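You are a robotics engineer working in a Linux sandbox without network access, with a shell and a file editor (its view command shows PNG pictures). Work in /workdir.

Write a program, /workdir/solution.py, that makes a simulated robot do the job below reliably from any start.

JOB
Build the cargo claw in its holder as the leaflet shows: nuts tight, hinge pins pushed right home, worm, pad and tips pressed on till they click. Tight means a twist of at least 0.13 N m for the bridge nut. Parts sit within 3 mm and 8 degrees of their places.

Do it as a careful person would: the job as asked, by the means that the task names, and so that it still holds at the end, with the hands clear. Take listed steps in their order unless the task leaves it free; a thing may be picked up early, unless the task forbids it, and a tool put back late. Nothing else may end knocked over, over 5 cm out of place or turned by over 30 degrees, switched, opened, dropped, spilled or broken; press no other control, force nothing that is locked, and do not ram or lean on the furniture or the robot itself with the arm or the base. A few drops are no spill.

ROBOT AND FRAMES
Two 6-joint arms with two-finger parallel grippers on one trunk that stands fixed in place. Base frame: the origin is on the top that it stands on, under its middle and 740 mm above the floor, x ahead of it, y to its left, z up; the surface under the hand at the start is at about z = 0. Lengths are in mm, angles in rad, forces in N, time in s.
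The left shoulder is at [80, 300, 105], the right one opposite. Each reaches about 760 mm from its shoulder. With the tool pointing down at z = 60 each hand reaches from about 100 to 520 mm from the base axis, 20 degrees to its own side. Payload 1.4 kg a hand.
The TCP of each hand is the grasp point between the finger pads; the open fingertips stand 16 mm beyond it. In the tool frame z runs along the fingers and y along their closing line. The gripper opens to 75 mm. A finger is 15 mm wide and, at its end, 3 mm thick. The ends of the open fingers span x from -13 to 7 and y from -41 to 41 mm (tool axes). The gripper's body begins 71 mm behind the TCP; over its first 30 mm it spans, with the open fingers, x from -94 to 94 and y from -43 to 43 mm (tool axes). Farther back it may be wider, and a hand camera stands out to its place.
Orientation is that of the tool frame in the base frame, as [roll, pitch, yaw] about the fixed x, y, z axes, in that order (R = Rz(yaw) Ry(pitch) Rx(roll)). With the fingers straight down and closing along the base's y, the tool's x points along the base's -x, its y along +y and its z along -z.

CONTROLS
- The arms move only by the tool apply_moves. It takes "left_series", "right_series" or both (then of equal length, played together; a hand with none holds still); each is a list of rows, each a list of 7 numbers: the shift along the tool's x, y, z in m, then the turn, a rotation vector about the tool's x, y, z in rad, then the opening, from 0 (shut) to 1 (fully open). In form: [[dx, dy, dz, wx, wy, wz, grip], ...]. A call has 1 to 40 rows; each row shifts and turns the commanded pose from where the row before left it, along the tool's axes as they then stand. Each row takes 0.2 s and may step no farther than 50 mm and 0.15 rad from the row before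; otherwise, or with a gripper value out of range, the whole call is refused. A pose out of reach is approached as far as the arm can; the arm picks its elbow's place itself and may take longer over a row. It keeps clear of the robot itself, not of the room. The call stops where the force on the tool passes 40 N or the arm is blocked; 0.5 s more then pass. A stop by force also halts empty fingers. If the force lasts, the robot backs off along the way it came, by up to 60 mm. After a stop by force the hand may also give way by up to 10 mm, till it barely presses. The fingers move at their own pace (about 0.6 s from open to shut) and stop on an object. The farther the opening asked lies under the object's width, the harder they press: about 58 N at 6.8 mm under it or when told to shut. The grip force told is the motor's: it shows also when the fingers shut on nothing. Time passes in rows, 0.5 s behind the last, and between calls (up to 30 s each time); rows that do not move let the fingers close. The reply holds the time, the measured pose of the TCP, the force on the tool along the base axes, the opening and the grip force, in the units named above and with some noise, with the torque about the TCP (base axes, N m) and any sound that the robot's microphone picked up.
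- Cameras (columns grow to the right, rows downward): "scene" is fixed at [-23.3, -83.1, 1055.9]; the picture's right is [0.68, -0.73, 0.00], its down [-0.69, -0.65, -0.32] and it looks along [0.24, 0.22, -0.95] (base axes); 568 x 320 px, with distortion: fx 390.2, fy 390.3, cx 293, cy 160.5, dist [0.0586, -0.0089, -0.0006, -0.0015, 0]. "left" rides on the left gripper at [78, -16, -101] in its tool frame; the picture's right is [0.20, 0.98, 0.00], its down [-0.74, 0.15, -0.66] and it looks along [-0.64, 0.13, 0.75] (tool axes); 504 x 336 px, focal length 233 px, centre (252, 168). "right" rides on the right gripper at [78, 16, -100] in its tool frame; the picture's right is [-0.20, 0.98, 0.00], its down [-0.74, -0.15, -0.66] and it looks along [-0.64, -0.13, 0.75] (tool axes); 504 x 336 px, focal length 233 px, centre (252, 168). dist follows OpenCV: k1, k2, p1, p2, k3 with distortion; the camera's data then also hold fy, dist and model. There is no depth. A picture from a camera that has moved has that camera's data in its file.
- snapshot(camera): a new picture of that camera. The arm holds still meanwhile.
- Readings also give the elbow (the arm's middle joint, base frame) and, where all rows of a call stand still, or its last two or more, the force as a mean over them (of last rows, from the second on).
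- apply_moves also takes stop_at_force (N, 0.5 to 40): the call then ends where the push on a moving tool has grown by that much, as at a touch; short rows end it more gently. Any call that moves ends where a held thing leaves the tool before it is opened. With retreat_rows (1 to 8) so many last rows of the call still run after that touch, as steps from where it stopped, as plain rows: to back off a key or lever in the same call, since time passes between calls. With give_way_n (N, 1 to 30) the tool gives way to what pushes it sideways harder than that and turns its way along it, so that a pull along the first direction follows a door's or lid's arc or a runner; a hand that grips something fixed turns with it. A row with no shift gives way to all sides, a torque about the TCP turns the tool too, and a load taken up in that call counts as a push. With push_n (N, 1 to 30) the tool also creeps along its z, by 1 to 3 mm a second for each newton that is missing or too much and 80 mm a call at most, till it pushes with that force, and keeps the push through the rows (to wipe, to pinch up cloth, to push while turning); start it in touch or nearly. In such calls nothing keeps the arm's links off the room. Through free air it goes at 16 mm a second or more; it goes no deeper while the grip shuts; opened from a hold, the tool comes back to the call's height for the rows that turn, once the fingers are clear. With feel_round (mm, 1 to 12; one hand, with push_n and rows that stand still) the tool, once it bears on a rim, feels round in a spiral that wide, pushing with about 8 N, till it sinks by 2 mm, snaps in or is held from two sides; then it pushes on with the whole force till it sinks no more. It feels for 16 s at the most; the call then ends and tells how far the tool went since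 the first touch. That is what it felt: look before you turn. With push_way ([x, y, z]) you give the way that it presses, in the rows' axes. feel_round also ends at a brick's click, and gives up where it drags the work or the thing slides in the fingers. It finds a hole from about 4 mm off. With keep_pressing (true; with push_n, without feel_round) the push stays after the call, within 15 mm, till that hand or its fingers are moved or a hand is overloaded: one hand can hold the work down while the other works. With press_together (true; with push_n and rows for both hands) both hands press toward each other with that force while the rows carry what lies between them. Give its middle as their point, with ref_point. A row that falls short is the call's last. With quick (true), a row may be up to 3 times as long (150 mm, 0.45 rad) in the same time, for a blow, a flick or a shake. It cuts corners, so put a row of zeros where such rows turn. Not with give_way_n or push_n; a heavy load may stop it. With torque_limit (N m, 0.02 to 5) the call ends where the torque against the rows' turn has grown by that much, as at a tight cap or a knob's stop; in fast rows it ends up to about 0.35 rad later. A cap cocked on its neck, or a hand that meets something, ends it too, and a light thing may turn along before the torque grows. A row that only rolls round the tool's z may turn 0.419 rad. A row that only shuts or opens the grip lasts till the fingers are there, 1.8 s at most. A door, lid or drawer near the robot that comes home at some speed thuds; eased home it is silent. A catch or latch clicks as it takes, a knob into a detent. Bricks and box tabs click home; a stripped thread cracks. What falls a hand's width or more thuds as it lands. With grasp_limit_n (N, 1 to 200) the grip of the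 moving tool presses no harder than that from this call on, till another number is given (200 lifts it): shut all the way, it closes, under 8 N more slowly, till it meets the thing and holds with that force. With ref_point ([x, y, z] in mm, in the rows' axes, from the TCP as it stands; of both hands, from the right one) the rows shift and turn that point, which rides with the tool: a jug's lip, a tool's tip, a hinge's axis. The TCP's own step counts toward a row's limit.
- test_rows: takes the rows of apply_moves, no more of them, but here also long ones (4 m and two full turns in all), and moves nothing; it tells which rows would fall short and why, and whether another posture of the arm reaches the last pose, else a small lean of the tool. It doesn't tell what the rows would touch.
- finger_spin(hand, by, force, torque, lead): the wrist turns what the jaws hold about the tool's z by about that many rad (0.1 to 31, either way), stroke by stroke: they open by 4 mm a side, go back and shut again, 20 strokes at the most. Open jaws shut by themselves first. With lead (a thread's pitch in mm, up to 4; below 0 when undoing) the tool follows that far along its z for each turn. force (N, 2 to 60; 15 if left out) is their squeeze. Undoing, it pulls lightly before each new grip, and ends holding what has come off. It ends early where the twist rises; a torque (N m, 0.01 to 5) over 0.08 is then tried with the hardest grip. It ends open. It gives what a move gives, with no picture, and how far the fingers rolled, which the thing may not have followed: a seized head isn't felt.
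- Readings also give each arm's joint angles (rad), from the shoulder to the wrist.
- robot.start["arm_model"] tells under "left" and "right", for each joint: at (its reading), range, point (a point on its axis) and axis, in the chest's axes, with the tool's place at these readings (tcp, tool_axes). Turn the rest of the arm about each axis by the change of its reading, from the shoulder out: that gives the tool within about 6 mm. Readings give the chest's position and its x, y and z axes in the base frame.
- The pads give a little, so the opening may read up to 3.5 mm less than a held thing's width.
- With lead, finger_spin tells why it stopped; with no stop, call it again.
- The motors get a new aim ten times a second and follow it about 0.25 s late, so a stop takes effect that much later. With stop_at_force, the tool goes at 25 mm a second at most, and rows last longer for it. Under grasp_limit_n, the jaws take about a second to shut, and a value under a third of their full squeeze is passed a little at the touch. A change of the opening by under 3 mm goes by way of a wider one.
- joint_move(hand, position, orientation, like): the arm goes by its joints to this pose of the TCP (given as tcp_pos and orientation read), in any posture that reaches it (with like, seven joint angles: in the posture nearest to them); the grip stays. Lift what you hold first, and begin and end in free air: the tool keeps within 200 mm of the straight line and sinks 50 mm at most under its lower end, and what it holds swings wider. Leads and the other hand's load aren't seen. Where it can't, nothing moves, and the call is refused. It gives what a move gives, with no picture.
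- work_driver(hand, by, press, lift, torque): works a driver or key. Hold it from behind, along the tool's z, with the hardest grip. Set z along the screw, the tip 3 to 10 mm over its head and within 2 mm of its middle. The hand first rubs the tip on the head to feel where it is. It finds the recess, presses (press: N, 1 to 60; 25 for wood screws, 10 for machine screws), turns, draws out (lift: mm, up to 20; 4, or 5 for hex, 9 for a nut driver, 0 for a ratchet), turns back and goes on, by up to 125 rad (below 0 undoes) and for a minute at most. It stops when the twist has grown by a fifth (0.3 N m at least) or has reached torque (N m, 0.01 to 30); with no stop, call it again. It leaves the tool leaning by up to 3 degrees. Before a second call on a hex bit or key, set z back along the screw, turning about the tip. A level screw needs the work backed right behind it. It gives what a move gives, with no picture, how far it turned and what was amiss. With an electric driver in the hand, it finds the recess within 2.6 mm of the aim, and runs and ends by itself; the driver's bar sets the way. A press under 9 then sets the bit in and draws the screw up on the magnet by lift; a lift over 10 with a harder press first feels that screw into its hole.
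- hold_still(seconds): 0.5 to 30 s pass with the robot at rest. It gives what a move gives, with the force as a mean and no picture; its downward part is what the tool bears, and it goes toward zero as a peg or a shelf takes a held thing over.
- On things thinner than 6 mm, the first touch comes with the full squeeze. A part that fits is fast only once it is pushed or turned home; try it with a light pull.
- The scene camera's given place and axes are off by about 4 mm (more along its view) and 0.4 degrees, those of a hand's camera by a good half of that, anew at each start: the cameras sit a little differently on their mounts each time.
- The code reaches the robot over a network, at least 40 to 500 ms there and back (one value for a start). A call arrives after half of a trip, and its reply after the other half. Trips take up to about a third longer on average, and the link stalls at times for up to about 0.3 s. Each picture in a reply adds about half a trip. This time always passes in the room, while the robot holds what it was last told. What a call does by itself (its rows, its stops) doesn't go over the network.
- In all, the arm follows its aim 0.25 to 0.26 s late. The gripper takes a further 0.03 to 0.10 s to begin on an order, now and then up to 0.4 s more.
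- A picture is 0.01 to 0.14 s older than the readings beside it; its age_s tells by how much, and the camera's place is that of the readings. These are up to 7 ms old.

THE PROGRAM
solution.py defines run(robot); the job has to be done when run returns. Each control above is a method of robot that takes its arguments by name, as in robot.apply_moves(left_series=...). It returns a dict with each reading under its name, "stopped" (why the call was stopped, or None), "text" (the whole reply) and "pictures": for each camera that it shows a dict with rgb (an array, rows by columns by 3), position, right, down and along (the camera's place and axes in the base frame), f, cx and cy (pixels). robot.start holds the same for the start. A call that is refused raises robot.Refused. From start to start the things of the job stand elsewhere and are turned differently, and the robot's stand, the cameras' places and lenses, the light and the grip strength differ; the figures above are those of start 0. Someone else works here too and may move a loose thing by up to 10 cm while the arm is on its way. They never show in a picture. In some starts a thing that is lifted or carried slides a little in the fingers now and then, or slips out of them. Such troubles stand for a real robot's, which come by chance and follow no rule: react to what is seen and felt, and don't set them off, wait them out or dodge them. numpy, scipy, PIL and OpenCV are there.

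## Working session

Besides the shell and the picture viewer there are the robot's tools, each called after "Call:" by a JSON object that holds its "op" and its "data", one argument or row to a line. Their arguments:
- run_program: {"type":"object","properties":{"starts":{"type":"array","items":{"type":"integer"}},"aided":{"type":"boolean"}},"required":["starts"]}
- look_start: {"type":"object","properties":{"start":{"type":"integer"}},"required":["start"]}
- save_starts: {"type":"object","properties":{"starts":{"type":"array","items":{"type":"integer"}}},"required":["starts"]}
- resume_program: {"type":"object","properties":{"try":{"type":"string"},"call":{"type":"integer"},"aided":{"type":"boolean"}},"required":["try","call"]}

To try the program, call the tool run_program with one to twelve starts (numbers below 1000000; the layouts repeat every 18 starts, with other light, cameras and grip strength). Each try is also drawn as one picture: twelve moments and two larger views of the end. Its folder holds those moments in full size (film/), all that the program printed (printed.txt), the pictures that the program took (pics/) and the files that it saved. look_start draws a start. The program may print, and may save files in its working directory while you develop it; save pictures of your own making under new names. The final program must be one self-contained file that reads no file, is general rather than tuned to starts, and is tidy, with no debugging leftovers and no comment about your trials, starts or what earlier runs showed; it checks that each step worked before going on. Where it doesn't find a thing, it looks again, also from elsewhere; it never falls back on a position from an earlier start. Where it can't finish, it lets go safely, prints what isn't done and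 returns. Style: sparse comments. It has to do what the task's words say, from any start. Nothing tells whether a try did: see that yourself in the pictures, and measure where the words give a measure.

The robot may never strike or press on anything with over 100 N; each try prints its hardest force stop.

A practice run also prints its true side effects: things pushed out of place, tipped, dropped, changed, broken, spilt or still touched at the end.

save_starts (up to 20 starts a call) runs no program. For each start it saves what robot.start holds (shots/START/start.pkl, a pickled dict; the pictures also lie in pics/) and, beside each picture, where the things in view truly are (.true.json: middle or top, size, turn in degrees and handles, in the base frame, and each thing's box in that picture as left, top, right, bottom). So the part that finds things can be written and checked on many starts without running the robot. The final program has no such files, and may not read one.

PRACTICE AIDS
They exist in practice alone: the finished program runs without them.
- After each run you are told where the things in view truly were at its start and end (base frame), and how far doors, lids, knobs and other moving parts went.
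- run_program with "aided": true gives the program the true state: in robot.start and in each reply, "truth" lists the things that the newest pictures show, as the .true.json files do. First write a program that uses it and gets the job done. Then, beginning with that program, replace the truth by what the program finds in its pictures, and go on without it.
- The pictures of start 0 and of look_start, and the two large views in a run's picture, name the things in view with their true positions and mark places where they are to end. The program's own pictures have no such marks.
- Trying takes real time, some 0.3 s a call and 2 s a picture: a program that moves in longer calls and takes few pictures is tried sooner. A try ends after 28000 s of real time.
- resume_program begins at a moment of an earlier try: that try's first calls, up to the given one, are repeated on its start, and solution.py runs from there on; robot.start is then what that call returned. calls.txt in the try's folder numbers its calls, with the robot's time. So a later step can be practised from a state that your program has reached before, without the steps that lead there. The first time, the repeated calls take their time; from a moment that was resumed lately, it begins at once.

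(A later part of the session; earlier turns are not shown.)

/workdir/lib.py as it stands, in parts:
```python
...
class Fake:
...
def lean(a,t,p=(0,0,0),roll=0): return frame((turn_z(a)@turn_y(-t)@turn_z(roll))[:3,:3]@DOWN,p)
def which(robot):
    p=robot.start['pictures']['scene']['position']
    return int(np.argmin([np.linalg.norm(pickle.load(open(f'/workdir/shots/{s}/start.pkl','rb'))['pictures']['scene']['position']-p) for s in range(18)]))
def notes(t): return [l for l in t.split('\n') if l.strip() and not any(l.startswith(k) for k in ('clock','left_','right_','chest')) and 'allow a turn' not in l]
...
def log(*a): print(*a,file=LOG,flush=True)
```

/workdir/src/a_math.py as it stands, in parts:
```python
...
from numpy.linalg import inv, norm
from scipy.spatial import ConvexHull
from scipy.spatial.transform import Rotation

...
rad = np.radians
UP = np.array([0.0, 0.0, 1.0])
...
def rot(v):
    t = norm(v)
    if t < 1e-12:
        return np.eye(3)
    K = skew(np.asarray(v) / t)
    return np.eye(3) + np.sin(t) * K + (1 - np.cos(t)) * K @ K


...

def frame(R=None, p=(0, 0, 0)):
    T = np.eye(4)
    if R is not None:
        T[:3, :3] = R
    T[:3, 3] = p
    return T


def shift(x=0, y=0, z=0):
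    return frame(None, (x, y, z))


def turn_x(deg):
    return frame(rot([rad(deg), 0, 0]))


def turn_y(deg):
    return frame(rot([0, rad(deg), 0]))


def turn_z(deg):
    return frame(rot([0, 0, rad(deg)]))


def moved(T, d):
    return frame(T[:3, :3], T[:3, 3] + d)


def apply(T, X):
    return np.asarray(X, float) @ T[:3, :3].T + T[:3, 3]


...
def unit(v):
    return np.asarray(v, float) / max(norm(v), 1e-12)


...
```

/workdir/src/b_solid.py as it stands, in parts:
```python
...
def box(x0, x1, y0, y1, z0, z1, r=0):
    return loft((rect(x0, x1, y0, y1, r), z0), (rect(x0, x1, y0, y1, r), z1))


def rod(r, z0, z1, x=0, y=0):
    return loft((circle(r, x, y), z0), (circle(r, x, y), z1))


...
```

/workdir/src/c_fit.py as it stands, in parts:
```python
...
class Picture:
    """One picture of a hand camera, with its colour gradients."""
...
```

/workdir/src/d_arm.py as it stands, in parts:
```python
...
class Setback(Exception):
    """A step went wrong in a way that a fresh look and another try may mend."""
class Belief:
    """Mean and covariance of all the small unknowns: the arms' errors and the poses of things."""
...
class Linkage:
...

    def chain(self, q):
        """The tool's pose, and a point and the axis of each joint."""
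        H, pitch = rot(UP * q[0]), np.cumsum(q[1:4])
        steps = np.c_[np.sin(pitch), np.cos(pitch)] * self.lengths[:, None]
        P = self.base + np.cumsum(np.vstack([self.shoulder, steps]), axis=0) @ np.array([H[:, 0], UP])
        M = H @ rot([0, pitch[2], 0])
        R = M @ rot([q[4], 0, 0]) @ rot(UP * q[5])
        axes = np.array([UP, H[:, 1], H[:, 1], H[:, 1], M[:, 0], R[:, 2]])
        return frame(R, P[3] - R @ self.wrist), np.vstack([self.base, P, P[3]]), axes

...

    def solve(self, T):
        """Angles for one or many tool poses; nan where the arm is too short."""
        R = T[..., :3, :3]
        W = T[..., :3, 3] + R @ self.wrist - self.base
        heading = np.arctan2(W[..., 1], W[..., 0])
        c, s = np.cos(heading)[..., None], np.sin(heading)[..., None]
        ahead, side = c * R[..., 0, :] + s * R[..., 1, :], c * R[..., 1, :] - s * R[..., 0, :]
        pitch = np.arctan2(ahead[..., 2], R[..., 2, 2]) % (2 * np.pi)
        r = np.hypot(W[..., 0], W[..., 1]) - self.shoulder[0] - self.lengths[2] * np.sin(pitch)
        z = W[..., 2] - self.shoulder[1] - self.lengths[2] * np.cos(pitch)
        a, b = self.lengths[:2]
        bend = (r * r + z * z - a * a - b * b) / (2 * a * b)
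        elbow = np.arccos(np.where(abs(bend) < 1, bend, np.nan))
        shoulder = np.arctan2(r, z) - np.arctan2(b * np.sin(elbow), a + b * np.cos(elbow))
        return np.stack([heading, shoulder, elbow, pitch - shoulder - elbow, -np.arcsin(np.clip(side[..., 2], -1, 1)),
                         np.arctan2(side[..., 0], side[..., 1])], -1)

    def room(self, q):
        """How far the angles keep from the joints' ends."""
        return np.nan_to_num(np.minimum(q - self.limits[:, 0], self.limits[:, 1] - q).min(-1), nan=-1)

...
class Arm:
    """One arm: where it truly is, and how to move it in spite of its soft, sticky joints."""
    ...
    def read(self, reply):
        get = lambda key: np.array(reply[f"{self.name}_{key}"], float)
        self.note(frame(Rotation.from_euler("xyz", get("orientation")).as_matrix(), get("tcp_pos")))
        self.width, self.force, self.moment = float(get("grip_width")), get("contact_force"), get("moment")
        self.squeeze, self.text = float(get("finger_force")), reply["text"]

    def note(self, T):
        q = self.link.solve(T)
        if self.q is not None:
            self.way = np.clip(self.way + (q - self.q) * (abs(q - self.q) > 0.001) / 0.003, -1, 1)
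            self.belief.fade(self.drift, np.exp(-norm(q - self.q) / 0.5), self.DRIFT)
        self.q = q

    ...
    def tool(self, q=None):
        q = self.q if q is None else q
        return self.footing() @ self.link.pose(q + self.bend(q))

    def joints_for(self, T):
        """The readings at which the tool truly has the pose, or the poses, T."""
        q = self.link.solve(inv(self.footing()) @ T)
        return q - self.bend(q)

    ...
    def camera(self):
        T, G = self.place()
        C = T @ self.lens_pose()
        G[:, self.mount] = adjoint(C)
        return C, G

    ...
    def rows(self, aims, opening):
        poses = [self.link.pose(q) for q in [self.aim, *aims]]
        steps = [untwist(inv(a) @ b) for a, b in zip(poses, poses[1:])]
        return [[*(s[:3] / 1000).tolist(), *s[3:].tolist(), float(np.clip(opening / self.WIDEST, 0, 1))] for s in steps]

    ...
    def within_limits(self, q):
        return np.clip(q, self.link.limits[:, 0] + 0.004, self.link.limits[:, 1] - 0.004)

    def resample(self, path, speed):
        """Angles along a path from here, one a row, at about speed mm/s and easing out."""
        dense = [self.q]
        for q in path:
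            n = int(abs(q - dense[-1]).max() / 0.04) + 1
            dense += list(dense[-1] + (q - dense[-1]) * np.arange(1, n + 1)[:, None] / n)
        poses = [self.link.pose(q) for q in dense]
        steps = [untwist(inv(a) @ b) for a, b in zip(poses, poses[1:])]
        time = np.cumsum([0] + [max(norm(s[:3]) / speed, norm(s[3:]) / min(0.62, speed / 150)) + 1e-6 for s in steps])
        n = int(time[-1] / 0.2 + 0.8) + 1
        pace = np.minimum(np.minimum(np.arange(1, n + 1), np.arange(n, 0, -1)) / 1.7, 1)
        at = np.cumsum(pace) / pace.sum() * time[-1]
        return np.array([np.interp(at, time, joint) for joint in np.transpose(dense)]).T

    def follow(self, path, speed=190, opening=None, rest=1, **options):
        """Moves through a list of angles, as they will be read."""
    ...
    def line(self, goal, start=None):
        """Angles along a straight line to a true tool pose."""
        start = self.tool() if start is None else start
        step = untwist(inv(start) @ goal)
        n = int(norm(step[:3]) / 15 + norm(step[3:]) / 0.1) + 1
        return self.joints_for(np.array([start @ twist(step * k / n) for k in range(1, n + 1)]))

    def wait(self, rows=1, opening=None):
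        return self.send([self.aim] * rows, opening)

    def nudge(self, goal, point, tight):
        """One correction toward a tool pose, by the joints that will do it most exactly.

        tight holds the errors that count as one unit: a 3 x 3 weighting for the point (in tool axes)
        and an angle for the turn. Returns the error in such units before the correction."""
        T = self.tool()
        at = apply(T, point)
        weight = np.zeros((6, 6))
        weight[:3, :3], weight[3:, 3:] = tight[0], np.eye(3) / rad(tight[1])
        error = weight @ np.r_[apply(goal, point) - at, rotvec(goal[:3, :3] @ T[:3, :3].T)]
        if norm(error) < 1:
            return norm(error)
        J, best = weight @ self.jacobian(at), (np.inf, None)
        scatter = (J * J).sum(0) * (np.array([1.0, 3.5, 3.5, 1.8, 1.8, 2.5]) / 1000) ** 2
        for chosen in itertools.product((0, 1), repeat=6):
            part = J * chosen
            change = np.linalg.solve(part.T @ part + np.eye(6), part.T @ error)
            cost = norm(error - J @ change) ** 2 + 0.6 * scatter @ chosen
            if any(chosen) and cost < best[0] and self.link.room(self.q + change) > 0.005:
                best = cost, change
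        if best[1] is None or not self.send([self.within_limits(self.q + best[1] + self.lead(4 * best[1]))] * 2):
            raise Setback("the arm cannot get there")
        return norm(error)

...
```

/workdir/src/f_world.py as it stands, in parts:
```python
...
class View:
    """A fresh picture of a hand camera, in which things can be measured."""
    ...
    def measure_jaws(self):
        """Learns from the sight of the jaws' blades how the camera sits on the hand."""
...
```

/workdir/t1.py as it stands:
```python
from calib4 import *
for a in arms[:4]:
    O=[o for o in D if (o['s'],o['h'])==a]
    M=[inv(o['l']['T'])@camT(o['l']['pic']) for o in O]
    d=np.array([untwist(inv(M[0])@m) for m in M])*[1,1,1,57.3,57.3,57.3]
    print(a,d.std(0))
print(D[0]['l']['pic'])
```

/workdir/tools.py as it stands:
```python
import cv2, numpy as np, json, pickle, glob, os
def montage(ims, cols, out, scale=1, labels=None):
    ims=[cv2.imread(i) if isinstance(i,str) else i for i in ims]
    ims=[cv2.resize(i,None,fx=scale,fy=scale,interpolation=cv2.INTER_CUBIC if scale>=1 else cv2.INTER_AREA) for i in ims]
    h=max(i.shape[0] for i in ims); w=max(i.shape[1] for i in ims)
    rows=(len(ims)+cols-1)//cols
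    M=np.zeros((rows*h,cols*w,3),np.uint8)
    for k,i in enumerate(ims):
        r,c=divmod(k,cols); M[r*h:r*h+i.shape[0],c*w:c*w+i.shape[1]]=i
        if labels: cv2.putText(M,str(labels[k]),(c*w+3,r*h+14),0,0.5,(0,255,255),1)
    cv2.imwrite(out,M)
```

View /workdir/v/a.png

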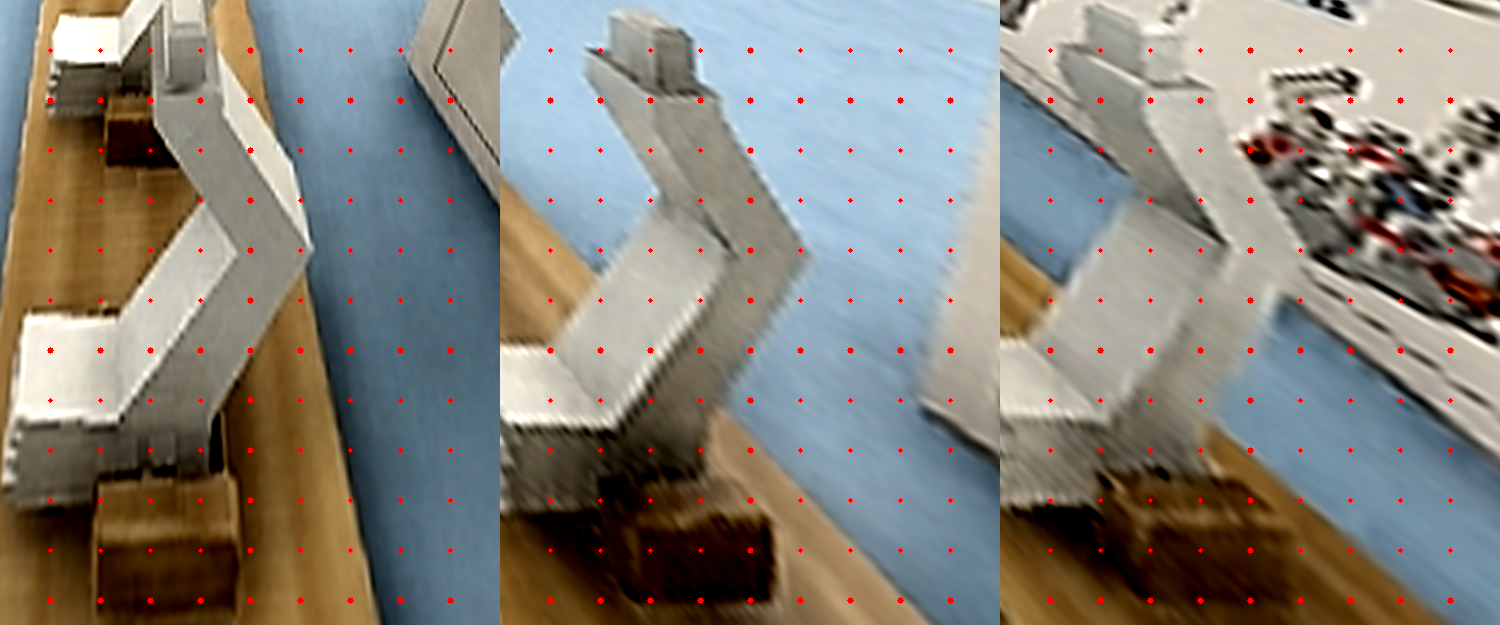

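```bash
cd /workdir && python3 -c "
from lib import *
B=Belief(); A=Arm(Fake(0),'right',B); L=A.link
print(L.limits, L.base, L.shoulder, L.lengths, L.wrist, A.q); print(A.lens)
for T in (lean(0,20,[280,-300,230]),lean(0,40,[280,-300,330]),lean(0,0,[330,-300,100]),lean(0,0,[480,-300,20]),lean(0,35,[680,-300,20])): print(L.solve(T))
"; grep -rl test_rows runs/*/calls.txt | head; head -c 1500 runs/008_start9/calls.txt; cat findh.py | head -40
```

```text
[[-2.58  3.02]
 [-1.54  2.06]
 [-0.2   2.81]
 [-1.3   1.78]
 [-1.54  1.54]
 [-2.06  2.06]] [  60.3 -300.     0. ] [ 20. 105.] [264.01 252.32  74.03] [ -44.03    0.07 -166.23] [ 0.01  0.44  1.05  1.67 -0.01  0.02]
[[  -0.2    -0.74   -0.64   78.04]
 [   0.98   -0.15   -0.13   17.29]
 [   0.     -0.66    0.75 -101.14]
 [   0.      0.      0.      1.  ]]
[ 0.   -0.26  1.38  1.68  0.    0.  ]
[ 0.   -0.34  1.07  1.72  0.    0.  ]
[ 0.    0.16  1.51  1.47 -0.    0.  ]
[ 0.    0.82  0.85  1.47 -0.    0.  ]
[ 0. nan nan nan  0.  0.]
runs/003_start0/calls.txt
1 1.6 s apply_moves
2 3.2 s apply_moves
3 3.9 s apply_moves
4 4.0 s snapshot
5 5.1 s apply_moves
6 5.1 s snapshot
7 6.2 s apply_moves
8 6.3 s snapshot
9 9.2 s apply_moves
10 9.2 s snapshot
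11 12.5 s apply_moves
12 12.6 s snapshot
13 17.9 s apply_moves
14 18.0 s snapshot
15 21.3 s apply_moves
16 21.4 s snapshot
17 24.3 s apply_moves
18 25.9 s apply_moves
19 27.4 s apply_moves
20 28.2 s apply_moves
21 28.3 s snapshot
22 29.3 s apply_moves
23 29.4 s snapshot
24 30.5 s apply_moves
25 30.5 s snapshot
26 33.2 s apply_moves
27 33.2 s snapshot
28 36.5 s apply_moves
29 36.6 s snapshot
30 41.9 s apply_moves
31 42.0 s snapshot
32 45.5 s apply_moves
33 45.5 s snapshot
34 48.2 s apply_moves
35 50.8 s apply_moves
36 52.2 s apply_moves
37 53.1 s apply_moves
38 54.1 s apply_moves
39 55.1 s apply_moves
40 56.1 s apply_moves
41 57.4 s apply_moves
42 58.6 s apply_moves
43 63.2 s apply_moves
44 64.8 s apply_moves
45 65.8 s apply_moves
46 66.8 s apply_moves
47 68.0 s apply_moves
48 69.3 s apply_moves
49 73.3 s apply_moves
50 74.7 s apply_moves
51 75.6 s apply_moves
52 76.6 s apply_moves
53 77.6 s apply_moves
54 78.8 s apply_moves
55 80.1 s apply_moves
56 81.7 s apply_moves
57 83.2 s apply_moves
58 84.2 s apply_moves
59 85.2 s apply_moves
60 86.2 s apply_moves
61 87.5 s apply_moves
62 88.7 s apply_moves
63 90.3 s apply_moves
64 91.7 s apply_moves
65 92.6 s apply_moves
66 93.6 s apply_moves
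67 94.6 s apply_moves
68 95.6 s apply_moves
69 96.5 s apply_moves
70 97.5 s apply_moves
71 98.8 s apply_movesfrom mh import *
P,_=pickle.load(open('h0.pkl','rb'))
P={k:v*80/79+(5.4 if k in('pz','bz','cz','tz','poz','sz','top','fl','wall','rz','kz') else 0) for k,v in P.items()}
pickle.dump(P,open('h1.pkl','wb'))
sh=Shape(holder(P)); out={}; ims=[]
for s in range(18):
    p=dict(pickle.load(open(f'shots/{s}/start.pkl','rb'))['pictures']['scene'])
    K=np.array([[p['f'],0,p['cx']],[0,p['fy'],p['cy']],[0,0,1]]); p['rgb']=cv2.undistort(p['rgb'],K,p['dist'])
    pic=Picture(p); C=camT(p); best=None
    for y in (-400,-250,-100,0,130):
        for yaw in (-12,0,12):
            f=search_fit(pic,sh,inv(C)@shift(330,y,0)@turn_z(yaw),spread([80,80,3],[.5,.5,8]),reach=30,tries=1,step=1.5)
            if f.count>150 and (best is None or f.score>best.score): best=f
    H=C@best.T; out[s]=(H[0,3],H[1,3],yaw_of(H)); print(s,H[:3,3].round(),round(yaw_of(H),1),round(best.score,2))
    u=pic.project(best.T[:3,3]); ims.append(draw(pic,[fituv(best)],2,(u[0]-60,u[1]-70,120,110)))
montage(ims,6,'v/a.png',labels=range(18)); pickle.dump(out,open('holders.pkl','wb'))
```

```bash
cd /workdir && python3 - <<'E'
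import re
p='src/a_math.py'; s=open(p).read()
s=s.replace("from scipy.spatial import ConvexHull\n","from scipy.sparse.csgraph import dijkstra\nfrom scipy.spatial import ConvexHull\n")
s=s.replace('''def frame(R=None, p=(0, 0, 0)):
    T = np.eye(4)
    if R is not None:
        T[:3, :3] = R
    T[:3, 3] = p
    return T


def shift(x=0, y=0, z=0):
    return frame(None, (x, y, z))


def turn_x(deg):
    return frame(rot([rad(deg), 0, 0]))


def turn_y(deg):
    return frame(rot([0, rad(deg), 0]))


def turn_z(deg):
    return frame(rot([0, 0, rad(deg)]))


def moved(T, d):
    return frame(T[:3, :3], T[:3, 3] + d)


def apply(T, X):
    return np.asarray(X, float) @ T[:3, :3].T + T[:3, 3]
''','''def frame(R, p=(0, 0, 0)):
    T = np.zeros(np.broadcast_shapes(np.shape(R)[:-2], np.shape(p)[:-1]) + (4, 4))
    T[..., :3, :3], T[..., :3, 3], T[..., 3, 3] = R, p, 1
    return T


def shift(x=0, y=0, z=0):
    return frame(np.eye(3), (x, y, z))


def spin(axis, a):
    """Rotations about a coordinate axis, for one angle or many."""
    R, i, j = np.zeros(np.shape(a) + (3, 3)), (axis + 1) % 3, (axis + 2) % 3
    R[..., axis, axis] = 1
    R[..., i, i] = R[..., j, j] = np.cos(a)
    R[..., j, i], R[..., i, j] = np.sin(a), -np.sin(a)
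    return R


def turn_x(deg):
    return frame(spin(0, rad(deg)))


def turn_y(deg):
    return frame(spin(1, rad(deg)))


def turn_z(deg):
    return frame(spin(2, rad(deg)))


def moved(T, d):
    return frame(T[..., :3, :3], T[..., :3, 3] + d)


def apply(T, X):
    X = np.asarray(X, float)
    return X @ np.swapaxes(T[..., :3, :3], -1, -2) + (T[..., :3, 3] if X.ndim == 1 else T[..., None, :3, 3])
''')
open(p,'w').write(s)

p='src/d_arm.py'; s=open(p).read()
a=s.index('    def chain(self, q):'); b=s.index('    def solve(self, T):')
s=s[:a]+'''    def points(self, q):
        """Shoulder, elbow, wrist pitch joint and wrist, for one set of angles or many."""
        pitch = np.cumsum(q[..., 1:4], axis=-1)
        steps = np.stack([np.sin(pitch), np.cos(pitch)], -1) * self.lengths[:, None]
        r, z = np.moveaxis(self.shoulder + np.cumsum(np.insert(steps, 0, 0, axis=-2), axis=-2), -1, 0)
        return self.base + np.stack([r * np.cos(q[..., :1]), r * np.sin(q[..., :1]), z], -1)

    def pose(self, q):
        R = spin(2, q[..., 0]) @ spin(1, q[..., 1:4].sum(-1)) @ spin(0, q[..., 4]) @ spin(2, q[..., 5])
        return frame(R, self.points(q)[..., 3, :] - R @ self.wrist)

    def chain(self, q):
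        """The tool's pose, and a point and the axis of each joint."""
        T, P, M = self.pose(q), self.points(q), spin(2, q[0]) @ spin(1, q[1:4].sum())
        return T, np.vstack([self.base, P, P[3]]), np.array([UP, M[:, 1], M[:, 1], M[:, 1], M[:, 0], T[:3, 2]])

'''+s[b:]
s=s.replace("poses = [self.link.pose(q) for q in [self.aim, *aims]]","poses = self.link.pose(np.array([self.aim, *aims]))")
s=s.replace("poses = [self.link.pose(q) for q in dense]","poses = self.link.pose(np.array(dense))")
s=s.replace("[1.0, 3.5, 3.5, 1.8, 1.8, 2.5]","[1.0, 4.5, 3.5, 1.8, 1.8, 7]")
open(p,'w').write(s)

p='src/b_solid.py'; s=open(p).read()
s+='''

def surface(solids, step):
    """Points about step apart on the surfaces of solids."""
    points = [V for V, _ in solids]
    for V, _ in solids:
        for a, b, c in V[ConvexHull(V).simplices]:
            n = int(1.5 * max(norm(a - b), norm(b - c), norm(c - a)) / step) + 1
            i, j = np.triu_indices(n + 1)
            points.append(a + np.outer(i / n, b - a) + np.outer(1 - j / n, c - a))
    X = np.vstack(points)
    return X[np.unique(np.round(X / step), axis=0, return_index=True)[1]]
'''
open(p,'w').write(s)
E
cat > src/g_space.py <<'E'
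# ---------------------------------------------------------------- free space and ways through it

HAND_BODY = surface([
    (box(-96, 8, -45, 45, -84, -68), "jaw"), (rod(33, -205, -78, -44), "jaw"),
    (box(70, 102, -33, 33, -125, -93), "jaw"), (box(-16, 80, -22, 22, -138, -116), "jaw")], 10)
JAW_POINTS = {side: np.vstack([surface(JAWS[side].solids, 4.5), box(-3, 5.9, 0, 2.6 * side, 15.9, 16)]) for side in JAWS}
LINK_GIRTH = 38 * np.array([[1, 0, 0], [-1, 0, 0], [0, 1, 0], [0, -1, 0], [0, 0, -1]])


def hand_points(width):
    return np.vstack([HAND_BODY] + [JAW_POINTS[s] + [0, s * width / 2, 0] for s in JAWS])


class Terrain:
    """Height maps of the obstacles, grown by each of a few margins."""

    MARGINS = (1, 2.5, 5, 10, 20)
    CORNER, SIZE = np.array([-300, -1000]), (1200, 2000)

    def __init__(self, solids):
        self.maps = [np.zeros(self.SIZE, np.int16) for _ in self.MARGINS]
        for V in sorted(solids, key=lambda V: V[:, 2].max()):
            outline = cv2.convexHull(np.round(8 * (V[:, :2] - self.CORNER)[:, ::-1]).astype(np.int32))
            for heights, margin in zip(self.maps, self.MARGINS):
                top = int(4 * (V[:, 2].max() + margin))
                cv2.fillConvexPoly(heights, outline, top, shift=3)
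                cv2.polylines(heights, [outline], True, top, int(2 * margin), shift=3)

    def clearance(self, X, floor=0.0):
        """The widest margin that each set of points keeps; from the table it keeps floor times as much."""
        at = np.clip(X[..., :2] - self.CORNER + 0.5, 0, np.subtract(self.SIZE, 1)).astype(np.int32)
        cell, z = at[..., 0] * self.SIZE[1] + at[..., 1], 4 * X[..., 2]
        clear, open_ = np.zeros(len(X)), np.arange(len(X))
        for heights, margin in zip(self.maps, self.MARGINS):
            open_ = open_[(z[open_] > np.maximum(heights.ravel()[cell[open_]], 4 * floor * margin)).all(1)]
            clear[open_] = margin
        return clear

    def around(self, arm, Q, points, floor=0.0):
        """The clearance of the forearm, and of points that ride with the tool, at each set of angles."""
        clear, share = np.zeros(len(Q)), np.linspace(0, 1, 5)[:, None]
        for first in range(0, len(Q), 200):
            q = Q[first:first + 200]
            P = arm.link.points(q)
            links = np.concatenate([P[:, 1:2] + share * (P[:, 2:3] - P[:, 1:2]), P[:, 3:]], 1)
            links = (links[:, :, None] + LINK_GIRTH).reshape(len(q), -1, 3)
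            clear[first:first + 200] = self.clearance(np.concatenate([apply(arm.tool(q), points), links], 1), floor)
        return clear

    def route(self, arm, goal, points, rng):
        """Angles to pass on the way to goal, each with the least clearance of its leg."""
        ends = np.array([arm.q, goal])
        high = np.c_[ends[:, 0], [[-0.2, 1.1, 1.6]] * 2, ends[:, 4:]]
        vias = [ends + (high - ends) * share for share in (0.15, 0.35, 0.6, 1)]
        vias += [arm.within_limits(arm.joints_for(moved(arm.tool(ends), UP * rise))) for rise in (20, 45, 80)]
        vias = np.vstack(vias)
        vias = np.vstack([vias, np.repeat(vias, 2, axis=0) + rng.normal(0, 0.2, (2 * len(vias), 6))])
        vias = vias[arm.link.room(vias) > 0]
        nodes = np.vstack([ends, vias[self.around(arm, vias, points) > 0]])
        length = norm((nodes[:, None] - nodes) * [400, 400, 300, 240, 190, 110], axis=2)
        cost, clear = length + 120, {}
        while True:
            before = dijkstra(cost, indices=0, return_predecessors=True)[1]
            if before[1] < 0:
                raise Setback("there is no free way")
            path = [1]
            while path[0]:
                path.insert(0, before[path[0]])
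            legs = list(zip(path, path[1:]))
            if all(leg in clear for leg in legs):
                return [(nodes[b], clear[a, b]) for a, b in legs]
            for a, b in set(legs) - set(clear):
                n = int(length[a, b] / 12) + 2
                c = self.around(arm, nodes[a] + (nodes[b] - nodes[a]) * (np.arange(n)[:, None] + 0.5) / n, points, 3)
                clear[a, b] = c.min()
                grazes = (c == 0).sum() - (a == 0) * (c[0] == 0)
                cost[a, b] = 0 if grazes else cost[a, b] + length[a, b] * np.mean((20 / np.maximum(c, 1)) ** 1.3 - 1)
E
cat > src/h_bench.py <<'E'
# ---------------------------------------------------------------- looking about

def pointing(heading, lean):
    """A tool that points down with its jaws' slopes toward heading, and leans that way."""
    return turn_z(heading) @ turn_y(180 - lean)


STANCES = np.array([turn_z(way) @ turn_y(-tilt) @ pointing(roll - way, 0) for tilt in (0, 15, 30, 45, 60)
                    for way in range(0, 360, 30 if tilt else 360) for roll in range(0, 360, 20)])


class Bench:
    """The two arms and what they know of the table."""

    def __init__(self, robot):
        self.robot, self.belief, self.rng = robot, Belief(), np.random.default_rng(1)
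        self.arms = [Arm(robot, name, self.belief) for name in ("left", "right")]
        self.things, self.unknown = [], [box(430, 900, -1000, 1000, 0, 255), box(150, 430, -1000, 1000, 0, 115)]
        self.fixed = [rod(45, 0, 1000)] + [rod(62, 0, 190, *arm.link.base[:2]) for arm in self.arms]

    def terrain(self, *without):
        solids = [apply(thing.pose(), V) for thing in self.things if thing not in without for V, _ in thing.shape.solids]
        return Terrain(self.fixed + self.unknown + solids)

    def travel(self, arm, goal, opening=None):
        points = hand_points(max(arm.width, opening or 0))[::2]
        for q, clear in self.terrain().route(arm, goal, points, self.rng):
            if not arm.follow([q], np.interp(clear, [2.5, 20], [70, 220]), opening):
                raise Setback("the arm was stopped on its way")

    def viewpoints(self, arm, point, distance):
        """Angles from which the camera sees a point from above, the handiest first."""
        spot = apply(arm.lens, distance * unit([0, -0.12, 1]))
        poses = frame(STANCES[:, :3, :3], point - STANCES[:, :3, :3] @ spot)
        Q = arm.joints_for(poses)
        keep = arm.link.room(Q) > 0.08
        poses, Q = poses[keep], Q[keep]
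        slant = np.degrees(np.arccos(-(poses[:, :3, :3] @ arm.lens[:3, 2])[:, 2]))
        cost = (slant / 25) ** 2 + 0.5 * norm((Q - arm.q) * [1, 1, 1, 1, 1, 0.5], axis=1) + abs(Q[:, 4])
        clear = self.terrain().around(arm, Q, hand_points(arm.WIDEST)[::3], 3) >= 20
        return Q[clear][np.argsort(cost[clear])], np.sort(cost[clear])
E
cat > /tmp/t.py <<'E'
from lib import *
b=Bench(Fake(0)); print(len(hand_points(30)),len(STANCES), pointing(20,15)-lean(20,15))
for A in b.arms:
  A.q=A.joints_for(lean(0,20,[280,A.link.base[1],230]))
  for x in (150,300,420):
    for y in (-650,-400,-130,130,400,650):
      if y*A.link.base[1]<0: continue
      for d in (330,400,):
        t=time.time(); Q,c=b.viewpoints(A,np.array([x,y,0]),d)
        if len(Q):
            t1=time.time(); r=b.terrain().route(A,Q[0],hand_points(75)[::2],b.rng)
            print(A.name,x,y,d,len(Q),Q[0],'%.1f'%c[0],(A.tool(Q[0])@A.lens)[:3,2:].T.ravel(),[c for q,c in r],'%.2f %.2f'%(t1-t,time.time()-t1))
        else: print(A.name,x,y,d,'none')
  break
E
cp /tmp/t.py t1.py; python3 t1.py
```

```text
2282 882 [[ 0.  0.  0.  0.]
 [ 0.  0.  0.  0.]
 [-0.  0.  0.  0.]
 [ 0.  0.  0.  0.]]
left 150 130 330 5 [-0.5  -0.67  1.89  1.62  0.46 -1.95] 1.3 [ -0.02   0.19  -0.98 155.48 105.55 329.03] [np.float64(20.0)] 0.02 0.01
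left 150 130 400 none
left 150 400 330 none
left 150 400 400 none
left 150 650 330 70 [ 1.62  0.05  1.4   1.41  0.46 -1.93] 1.7 [ -0.16  -0.11  -0.98 168.43 666.97 329.03] [np.float64(20.0)] 0.01 0.01
left 150 650 400 50 [ 0.73 -0.2   1.53  1.59 -0.77  1.86] 1.6 [  0.08   0.13  -0.99 149.38 559.77 389.68] [np.float64(20.0)] 0.01 0.01
left 300 130 330 46 [-0.21 -0.09  1.53  1.55  0.51 -1.64] 1.2 [ -0.02   0.19  -0.98 305.48 105.55 329.04] [np.float64(20.0)] 0.01 0.01
left 300 130 400 9 [ 0.06 -0.61  1.77  1.53  0.69 -1.84] 1.4 [  0.12  -0.02  -0.99 233.73 179.72 391.32] [np.float64(20.0)] 0.01 0.01
left 300 400 330 31 [ 0.86 -0.22  1.64  1.59  0.52 -1.62] 1.4 [ -0.18   0.08  -0.98 323.92 392.52 329.04] [np.float64(20.0)] 0.01 0.01
left 300 400 400 2 [ 0.28 -0.66  1.67  1.59  0.14 -1.85] 2.1 [ -0.     0.49  -0.87 264.41 231.84 361.17] [np.float64(20.0)] 0.00 0.01
left 300 650 330 37 [ 0.7   0.35  1.04  1.63 -0.52  1.78] 1.5 [  0.21  -0.09  -0.97 256.78 649.51 327.15] [np.float64(20.0), np.float64(20.0)] 0.01 0.02
left 300 650 400 58 [ 0.98 -0.02  1.24  1.41  0.22 -1.87] 1.9 [ -0.26   0.32  -0.91 359.17 522.97 374.63] [np.float64(20.0)] 0.01 0.01
left 420 130 330 14 [-0.95  0.14  1.45  1.42 -0.79  1.88] 1.6 [  0.07   0.02  -1.   363.95 103.99 324.16] [np.float64(20.0), np.float64(20.0)] 0.01 0.04
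left 420 130 400 41 [-0.32 -0.02  1.21  1.51  0.34 -1.79] 1.5 [  0.21   0.26  -0.94 330.72  71.06 385.41] [np.float64(20.0)] 0.01 0.01
left 420 400 330 13 [ 0.79 -0.1   1.71  1.26  0.76 -1.4 ] 1.7 [  0.18   0.13  -0.97 331.82 383.53 317.57] [np.float64(20.0)] 0.01 0.01
left 420 400 400 41 [-0.29 -0.17  1.5   1.55 -0.76  1.9 ] 1.5 [  0.15   0.    -0.99 341.55 355.42 389.68] [np.float64(20.0)] 0.01 0.01
left 420 650 330 5 [ 1.13  0.33  1.24  1.14  0.7  -1.81] 1.7 [  0.07   0.09  -0.99 357.14 623.16 322.83] [np.float64(20.0), np.float64(20.0)] 0.01 0.05
left 420 650 400 31 [ 1.16  0.33  0.96  1.44  0.71 -1.78] 1.7 [  0.07   0.09  -0.99 343.8  617.46 391.32] [np.float64(20.0), np.float64(20.0)] 0.01 0.04
```

```bash
cd /workdir && cat >> lib.py <<'E'
RECORD=[]
class Spy:
    "wraps the robot: keeps the last truth"
    def __init__(s,robot): s.r=robot; s.start=robot.start; s.Refused=robot.Refused; s.truth=robot.start.get('truth'); s.clock=0
    def __getattr__(s,k):
        f=getattr(s.r,k)
        def g(*a,**kw):
            r=f(*a,**kw); s.last=r; s.clock=r.get('clock',s.clock)
            if k=='snapshot': s.truth=r.get('truth')
            return r
        return g
def record(v,b,**kw):
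    A=v.arm; ok,j=cv2.imencode('.png',v.pic.rgb)
    RECORD.append(dict(h=A.name,png=j,f=v.pic.f,c=v.pic.centre+0.5,q=[a.q.copy() for a in b.arms],way=A.way.copy(),w=[a.width for a in b.arms],truth=b.robot.truth,C=A.camera()[0],**kw))
def replay(b,r):
    for a,q,w in zip(b.arms,r['q'],r['w']): a.note(a.link.pose(q)); a.width=w
    A=b.arms[r['h']=='right']; A.way=r['way'].copy()
    return A,Picture(dict(rgb=cv2.imdecode(r['png'],1),f=r['f'],cx=r['c'][0],cy=r['c'][1]))
E
cat > solution.py <<'E'
import sys; sys.path.insert(0,'/workdir')
from lib import *
def run(robot):
    robot=Spy(robot); s=which(robot); b=Bench(robot); pickle.dump(robot.start,open('start.pkl','wb'))
    def look(A,tag):
        v=View(A,b.things); record(v,b,tag=tag); return v
    for A in b.arms:
        A.follow(A.line(lean(0,20,A.tool()[:3,3]+[0,0,80]))); A.follow([A.joints_for(lean(0,20,[280,A.link.base[1],230]))])
        for w in (12,40,75): A.wait(2,w); log(look(A,'jaw').measure_jaws().score)
    for A in b.arms:
        k=np.sign(A.link.base[1])
        for x,y in ((400,130),(200,90),(330,380),(400,620),(150,620)):
            Q,c=b.viewpoints(A,np.array([x,k*y,0]),330)
            try: b.travel(A,Q[0]); A.wait(1); look(A,'survey')
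            except Exception as e: log(A.name,x,y,repr(e),notes(A.text))
        b.travel(A,A.joints_for(lean(k*35,35,[230,k*420,290]))); log(robot.clock)
    pickle.dump(RECORD,open('rec.pkl','wb'))
    if s==0:
        out=[]; rng=np.random.default_rng(0)
        while len(out)<200:
            if len(out)<130: a=rng.uniform(-100,100); p=A.link.base+rng.uniform(100,230)*np.array([np.cos(rad(a)),np.sin(rad(a)),0])+[0,0,rng.uniform(15,70)]
            else: a=60; p=np.array([rng.uniform(20,170),rng.uniform(-140,40),rng.uniform(15,70)])
            T=turn_z(rng.uniform(-180,180))@turn_y(180-rng.uniform(-15,35)); T[:3,3]=p; q=A.link.solve(T)
            if A.link.room(q)<0.03: continue
            q1=q.copy(); q1[1:4]=[0.2,1.3,1.6]; path=[A.aim+(q1-A.aim)*k/4 for k in (1,2,3,4)]+[q1+(q-q1)*k/4 for k in (1,2,3,4)]
            try: r=robot.test_rows(right_series=A.rows(path,0.5*75)); out.append((q,r['text']))
            except Exception as e: log(repr(e)); out.append((q,repr(e)))
            if len(out)<3: log(r)
        pickle.dump(out,open('guard.pkl','wb'))
E
```

```text
(no output)
```

Call:
{"op": "run_program", "data": {
  "starts": [0,1,3,4,8,11],
  "aided": true
}}

```text
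start 0: the program ran to its end; ended at 133 s after 242 calls; force stops 1, the hardest at 40 N; side effects: none; picture: runs/009_start0/film.png
truly, at the start (base frame, mm): claw servo middle [158.0, 52.0, 22.0], turned -138.0 degrees; bronze bush middle [269.0, 33.0, 5.0], turned -163.0 degrees; bearing bridge middle [124.0, -173.0, 9.0], turned 23.0 degrees; toothed finger middle [389.0, 438.0, 61.0], turned -13.0 degrees; hinge pin middle [220.0, 476.0, 6.0], turned -69.0 degrees; toothed finger middle [376.0, 381.0, 61.0], turned -13.0 degrees; toothed finger middle [362.0, 325.0, 61.0], turned -13.0 degrees; hinge pin middle [229.0, 324.0, 6.0], turned -104.0 degrees; toothed finger middle [349.0, 268.0, 61.0], turned -13.0 degrees; hinge pin middle [140.0, 211.0, 6.0], turned -85.0 degrees; worm gear middle [206.0, -102.0, 16.0], turned 67.0 degrees; bridge nut middle [265.0, -74.0, 7.0], turned 100.0 degrees; bridge nut middle [323.0, -150.0, 7.0], turned -178.0 degrees; palm pad middle [247.0, -314.0, 8.0], turned -115.0 degrees; rubber tip middle [284.0, -24.0, 10.0], turned 68.0 degrees; rubber tip middle [324.0, -55.0, 10.0], turned 103.0 degrees
truly, at the end (base frame, mm): claw servo middle [158.0, 52.0, 22.0], turned -138.0 degrees; bronze bush middle [269.0, 33.0, 5.0], turned -163.0 degrees; bearing bridge middle [124.0, -173.0, 9.0], turned 23.0 degrees; toothed finger middle [389.0, 438.0, 61.0], turned -13.0 degrees; hinge pin middle [220.0, 476.0, 6.0], turned -69.0 degrees; toothed finger middle [376.0, 381.0, 61.0], turned -13.0 degrees; hinge pin middle [153.0, 364.0, 6.0], turned -63.0 degrees; toothed finger middle [362.0, 325.0, 61.0], turned -13.0 degrees; hinge pin middle [229.0, 324.0, 6.0], turned -104.0 degrees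; toothed finger middle [349.0, 268.0, 61.0], turned -13.0 degrees; hinge pin middle [140.0, 211.0, 6.0], turned -85.0 degrees; worm gear middle [206.0, -102.0, 16.0], turned 67.0 degrees; bridge nut middle [265.0, -74.0, 7.0], turned 100.0 degrees; bridge nut middle [323.0, -150.0, 7.0], turned -178.0 degrees; palm pad middle [247.0, -314.0, 8.0], turned -115.0 degrees; rubber tip middle [284.0, -24.0, 10.0], turned 68.0 degrees

start 1: the program ran to its end; ended at 69 s after 48 calls; force stops 0; side effects: none; picture: runs/009_start1/film.png
truly, at the start (base frame, mm): claw servo middle [103.0, -516.0, 22.0], turned 142.0 degrees; bronze bush middle [173.0, -606.0, 5.0], turned -163.0 degrees; bearing bridge middle [298.0, -531.0, 9.0], turned -170.0 degrees; toothed finger middle [413.0, -63.0, 61.0], turned -24.0 degrees; hinge pin middle [146.0, -108.0, 6.0], turned -80.0 degrees; toothed finger middle [389.0, -115.0, 61.0], turned -24.0 degrees; hinge pin middle [220.0, -102.0, 6.0], turned -67.0 degrees; toothed finger middle [366.0, -168.0, 61.0], turned -24.0 degrees; hinge pin middle [152.0, -178.0, 6.0], turned -110.0 degrees; toothed finger middle [342.0, -221.0, 61.0], turned -24.0 degrees; hinge pin middle [216.0, -179.0, 6.0], turned -98.0 degrees; worm gear middle [384.0, -634.0, 16.0], turned -25.0 degrees; bridge nut middle [207.0, -559.0, 7.0], turned -142.0 degrees; bridge nut middle [236.0, -632.0, 7.0], turned 121.0 degrees; palm pad middle [340.0, -729.0, 8.0], turned 49.0 degrees; rubber tip middle [396.0, -566.0, 10.0], turned 16.0 degrees
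truly, at the end (base frame, mm): bearing bridge middle [298.0, -531.0, 9.0], turned -170.0 degrees; toothed finger middle [413.0, -63.0, 61.0], turned -24.0 degrees; hinge pin middle [146.0, -108.0, 6.0], turned -80.0 degrees; toothed finger middle [389.0, -115.0, 61.0], turned -24.0 degrees; hinge pin middle [220.0, -102.0, 6.0], turned -67.0 degrees; toothed finger middle [366.0, -168.0, 61.0], turned -24.0 degrees; hinge pin middle [152.0, -178.0, 6.0], turned -110.0 degrees; hinge pin middle [216.0, -179.0, 6.0], turned -98.0 degrees; worm gear middle [384.0, -634.0, 16.0], turned -25.0 degrees; palm pad middle [340.0, -729.0, 8.0], turned 49.0 degrees; rubber tip middle [396.0, -566.0, 10.0], turned 16.0 degrees; rubber tip middle [361.0, -682.0, 10.0], turned -34.0 degrees; rubber tip middle [526.0, -679.0, 10.0], turned -145.0 degrees; press-fit motor middle [231.0, 398.0, 18.0], turned -65.0 degrees; press-fit motor middle [231.0, 468.0, 18.0], turned -90.0 degrees; press-fit motor middle [301.0, 398.0, 18.0], turned -15.0 degrees

start 3: the program ran to its end; ended at 65 s after 44 calls; force stops 0; side effects: none; picture: runs/009_start3/film.png
truly, at the start (base frame, mm): claw servo middle [183.0, -152.0, 22.0], turned 108.0 degrees; bronze bush middle [264.0, -450.0, 5.0], turned -176.0 degrees; bearing bridge middle [283.0, -217.0, 9.0], turned 10.0 degrees; toothed finger middle [374.0, 298.0, 61.0], turned -15.0 degrees; hinge pin middle [207.0, 347.0, 6.0], turned -106.0 degrees; toothed finger middle [359.0, 241.0, 61.0], turned -15.0 degrees; hinge pin middle [115.0, 147.0, 6.0], turned -65.0 degrees; toothed finger middle [344.0, 185.0, 61.0], turned -15.0 degrees; toothed finger middle [329.0, 129.0, 61.0], turned -15.0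 degrees; worm gear middle [86.0, -47.0, 16.0], turned 110.0 degrees; bridge nut middle [293.0, -287.0, 7.0], turned -124.0 degrees; bridge nut middle [182.0, -250.0, 7.0], turned -162.0 degrees; palm pad middle [252.0, -322.0, 8.0], turned 14.0 degrees; rubber tip middle [404.0, -119.0, 10.0], turned 143.0 degrees; rubber tip middle [344.0, -228.0, 10.0], turned 89.0 degrees; rubber tip middle [368.0, -349.0, 10.0], turned 158.0 degrees
truly, at the end (base frame, mm): claw servo middle [183.0, -152.0, 22.0], turned 108.0 degrees; bronze bush middle [264.0, -450.0, 5.0], turned -176.0 degrees; bearing bridge middle [283.0, -217.0, 9.0], turned 10.0 degrees; toothed finger middle [374.0, 298.0, 61.0], turned -15.0 degrees; hinge pin middle [207.0, 347.0, 6.0], turned -106.0 degrees; toothed finger middle [359.0, 241.0, 61.0], turned -15.0 degrees; hinge pin middle [115.0, 147.0, 6.0], turned -65.0 degrees; toothed finger middle [344.0, 185.0, 61.0], turned -15.0 degrees; toothed finger middle [329.0, 129.0, 61.0], turned -15.0 degrees; worm gear middle [86.0, -47.0, 16.0], turned 110.0 degrees; bridge nut middle [293.0, -287.0, 7.0], turned -124.0 degrees; bridge nut middle [182.0, -250.0, 7.0], turned -162.0 degrees; palm pad middle [252.0, -322.0, 8.0], turned 14.0 degrees; rubber tip middle [344.0, -228.0, 10.0], turned 89.0 degrees; rubber tip middle [368.0, -349.0, 10.0], turned 158.0 degrees; screw-on aerial middle [306.0, 578.0, 40.0], turned -90.0 degrees

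start 4: the program ran to its end; ended at 59 s after 44 calls; force stops 0; side effects: none; picture: runs/009_start4/film.png
truly, at the start (base frame, mm): claw servo middle [452.0, 68.0, 22.0], turned -7.0 degrees; bronze bush middle [354.0, -100.0, 5.0], turned -111.0 degrees; bearing bridge middle [456.0, 132.0, 9.0], turned -32.0 degrees; toothed finger middle [389.0, 429.0, 61.0], turned 6.0 degrees; hinge pin middle [210.0, 397.0, 6.0], turned -76.0 degrees; toothed finger middle [395.0, 371.0, 61.0], turned 6.0 degrees; toothed finger middle [401.0, 313.0, 61.0], turned 6.0 degrees; hinge pin middle [289.0, 331.0, 6.0], turned -99.0 degrees; toothed finger middle [406.0, 255.0, 61.0], turned 6.0 degrees; hinge pin middle [241.0, 226.0, 6.0], turned -102.0 degrees; worm gear middle [245.0, -61.0, 16.0], turned -85.0 degrees; bridge nut middle [155.0, 24.0, 7.0], turned 0.0 degrees; bridge nut middle [217.0, -191.0, 7.0], turned -65.0 degrees; palm pad middle [350.0, -253.0, 8.0], turned 86.0 degrees; rubber tip middle [353.0, -50.0, 10.0], turned 57.0 degrees; rubber tip middle [403.0, -100.0, 10.0], turned -40.0 degrees
truly, at the end (base frame, mm): claw servo middle [452.0, 68.0, 22.0], turned -7.0 degrees; bronze bush middle [354.0, -100.0, 5.0], turned -111.0 degrees; bearing bridge middle [456.0, 132.0, 9.0], turned -32.0 degrees; toothed finger middle [389.0, 429.0, 61.0], turned 6.0 degrees; hinge pin middle [210.0, 397.0, 6.0], turned -76.0 degrees; toothed finger middle [395.0, 371.0, 61.0], turned 6.0 degrees; hinge pin middle [129.0, 239.0, 6.0], turned -85.0 degrees; toothed finger middle [401.0, 313.0, 61.0], turned 6.0 degrees; hinge pin middle [289.0, 331.0, 6.0], turned -99.0 degrees; toothed finger middle [406.0, 255.0, 61.0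], turned 6.0 degrees; hinge pin middle [241.0, 226.0, 6.0], turned -102.0 degrees; worm gear middle [245.0, -61.0, 16.0], turned -85.0 degrees; bridge nut middle [155.0, 24.0, 7.0], turned 0.0 degrees; bridge nut middle [217.0, -191.0, 7.0], turned -65.0 degrees; palm pad middle [350.0, -253.0, 8.0], turned 86.0 degrees; rubber tip middle [269.0, -202.0, 10.0], turned 39.0 degrees

start 8: the program ran to its end; ended at 69 s after 44 calls; force stops 0; side effects: none; picture: runs/009_start8/film.png
truly, at the start (base frame, mm): claw servo middle [230.0, -77.0, 22.0], turned -151.0 degrees; bronze bush middle [96.0, -149.0, 5.0], turned 85.0 degrees; bearing bridge middle [48.0, -118.0, 9.0], turned -161.0 degrees; toothed finger middle [370.0, 434.0, 61.0], turned 31.0 degrees; hinge pin middle [180.0, 429.0, 6.0], turned -101.0 degrees; toothed finger middle [399.0, 384.0, 61.0], turned 31.0 degrees; hinge pin middle [145.0, 281.0, 6.0], turned -90.0 degrees; toothed finger middle [429.0, 334.0, 61.0], turned 31.0 degrees; hinge pin middle [163.0, 234.0, 6.0], turned -82.0 degrees; toothed finger middle [459.0, 284.0, 61.0], turned 31.0 degrees; worm gear middle [448.0, 162.0, 16.0], turned -29.0 degrees; bridge nut middle [243.0, -157.0, 7.0], turned -171.0 degrees; bridge nut middle [288.0, -200.0, 7.0], turned -24.0 degrees; palm pad middle [428.0, -262.0, 8.0], turned 163.0 degrees; rubber tip middle [462.0, 12.0, 10.0], turned 19.0 degrees; rubber tip middle [370.0, -225.0, 10.0], turned 69.0 degrees
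truly, at the end (base frame, mm): claw servo middle [230.0, -77.0, 22.0], turned -151.0 degrees; bearing bridge middle [48.0, -118.0, 9.0], turned -161.0 degrees; toothed finger middle [370.0, 434.0, 61.0], turned 31.0 degrees; hinge pin middle [180.0, 429.0, 6.0], turned -101.0 degrees; toothed finger middle [399.0, 384.0, 61.0], turned 31.0 degrees; hinge pin middle [145.0, 281.0, 6.0], turned -90.0 degrees; toothed finger middle [429.0, 334.0, 61.0], turned 31.0 degrees; hinge pin middle [163.0, 234.0, 6.0], turned -82.0 degrees; toothed finger middle [459.0, 284.0, 61.0], turned 31.0 degrees; hinge pin middle [162.0, 191.0, 6.0], turned -68.0 degrees; worm gear middle [448.0, 162.0, 16.0], turned -29.0 degrees; bridge nut middle [243.0, -157.0, 7.0], turned -171.0 degrees; bridge nut middle [288.0, -200.0, 7.0], turned -24.0 degrees; palm pad middle [428.0, -262.0, 8.0], turned 163.0 degrees; rubber tip middle [462.0, 12.0, 10.0], turned 19.0 degrees; rubber tip middle [370.0, -225.0, 10.0], turned 69.0 degrees

start 11: the program ran to its end; ended at 59 s after 46 calls; force stops 0; side effects: none; picture: runs/009_start11/film.png
truly, at the start (base frame, mm): claw servo middle [177.0, -167.0, 22.0], turned -22.0 degrees; bronze bush middle [350.0, -332.0, 5.0], turned 104.0 degrees; bearing bridge middle [408.0, -507.0, 9.0], turned -60.0 degrees; toothed finger middle [380.0, 271.0, 61.0], turned 0.0 degrees; toothed finger middle [380.0, 213.0, 61.0], turned 0.0 degrees; hinge pin middle [111.0, 140.0, 6.0], turned -110.0 degrees; toothed finger middle [379.0, 155.0, 61.0], turned 0.0 degrees; toothed finger middle [379.0, 97.0, 61.0], turned 0.0 degrees; hinge pin middle [167.0, 50.0, 6.0], turned -75.0 degrees; worm gear middle [547.0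, -475.0, 16.0], turned 116.0 degrees; bridge nut middle [329.0, -182.0, 7.0], turned -69.0 degrees; bridge nut middle [313.0, -281.0, 7.0], turned -44.0 degrees; palm pad middle [422.0, -303.0, 8.0], turned 86.0 degrees; rubber tip middle [413.0, -219.0, 10.0], turned -156.0 degrees; rubber tip middle [258.0, -277.0, 10.0], turned -37.0 degrees; rubber tip middle [388.0, -365.0, 10.0], turned -105.0 degrees
truly, at the end (base frame, mm): claw servo middle [177.0, -167.0, 22.0], turned -22.0 degrees; bronze bush middle [350.0, -332.0, 5.0], turned 104.0 degrees; bearing bridge middle [408.0, -507.0, 9.0], turned -60.0 degrees; toothed finger middle [380.0, 271.0, 61.0], turned 0.0 degrees; hinge pin middle [145.0, 186.0, 6.0], turned -97.0 degrees; toothed finger middle [380.0, 213.0, 61.0], turned 0.0 degrees; hinge pin middle [111.0, 140.0, 6.0], turned -110.0 degrees; toothed finger middle [379.0, 155.0, 61.0], turned 0.0 degrees; toothed finger middle [379.0, 97.0, 61.0], turned 0.0 degrees; hinge pin middle [167.0, 50.0, 6.0], turned -75.0 degrees; worm gear middle [547.0, -475.0, 16.0], turned 116.0 degrees; bridge nut middle [329.0, -182.0, 7.0], turned -69.0 degrees; bridge nut middle [313.0, -281.0, 7.0], turned -44.0 degrees; rubber tip middle [258.0, -277.0, 10.0], turned -37.0 degrees; rubber tip middle [388.0, -365.0, 10.0], turned -105.0 degrees; rubber tip middle [358.0, -407.0, 10.0], turned -75.0 degrees
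```

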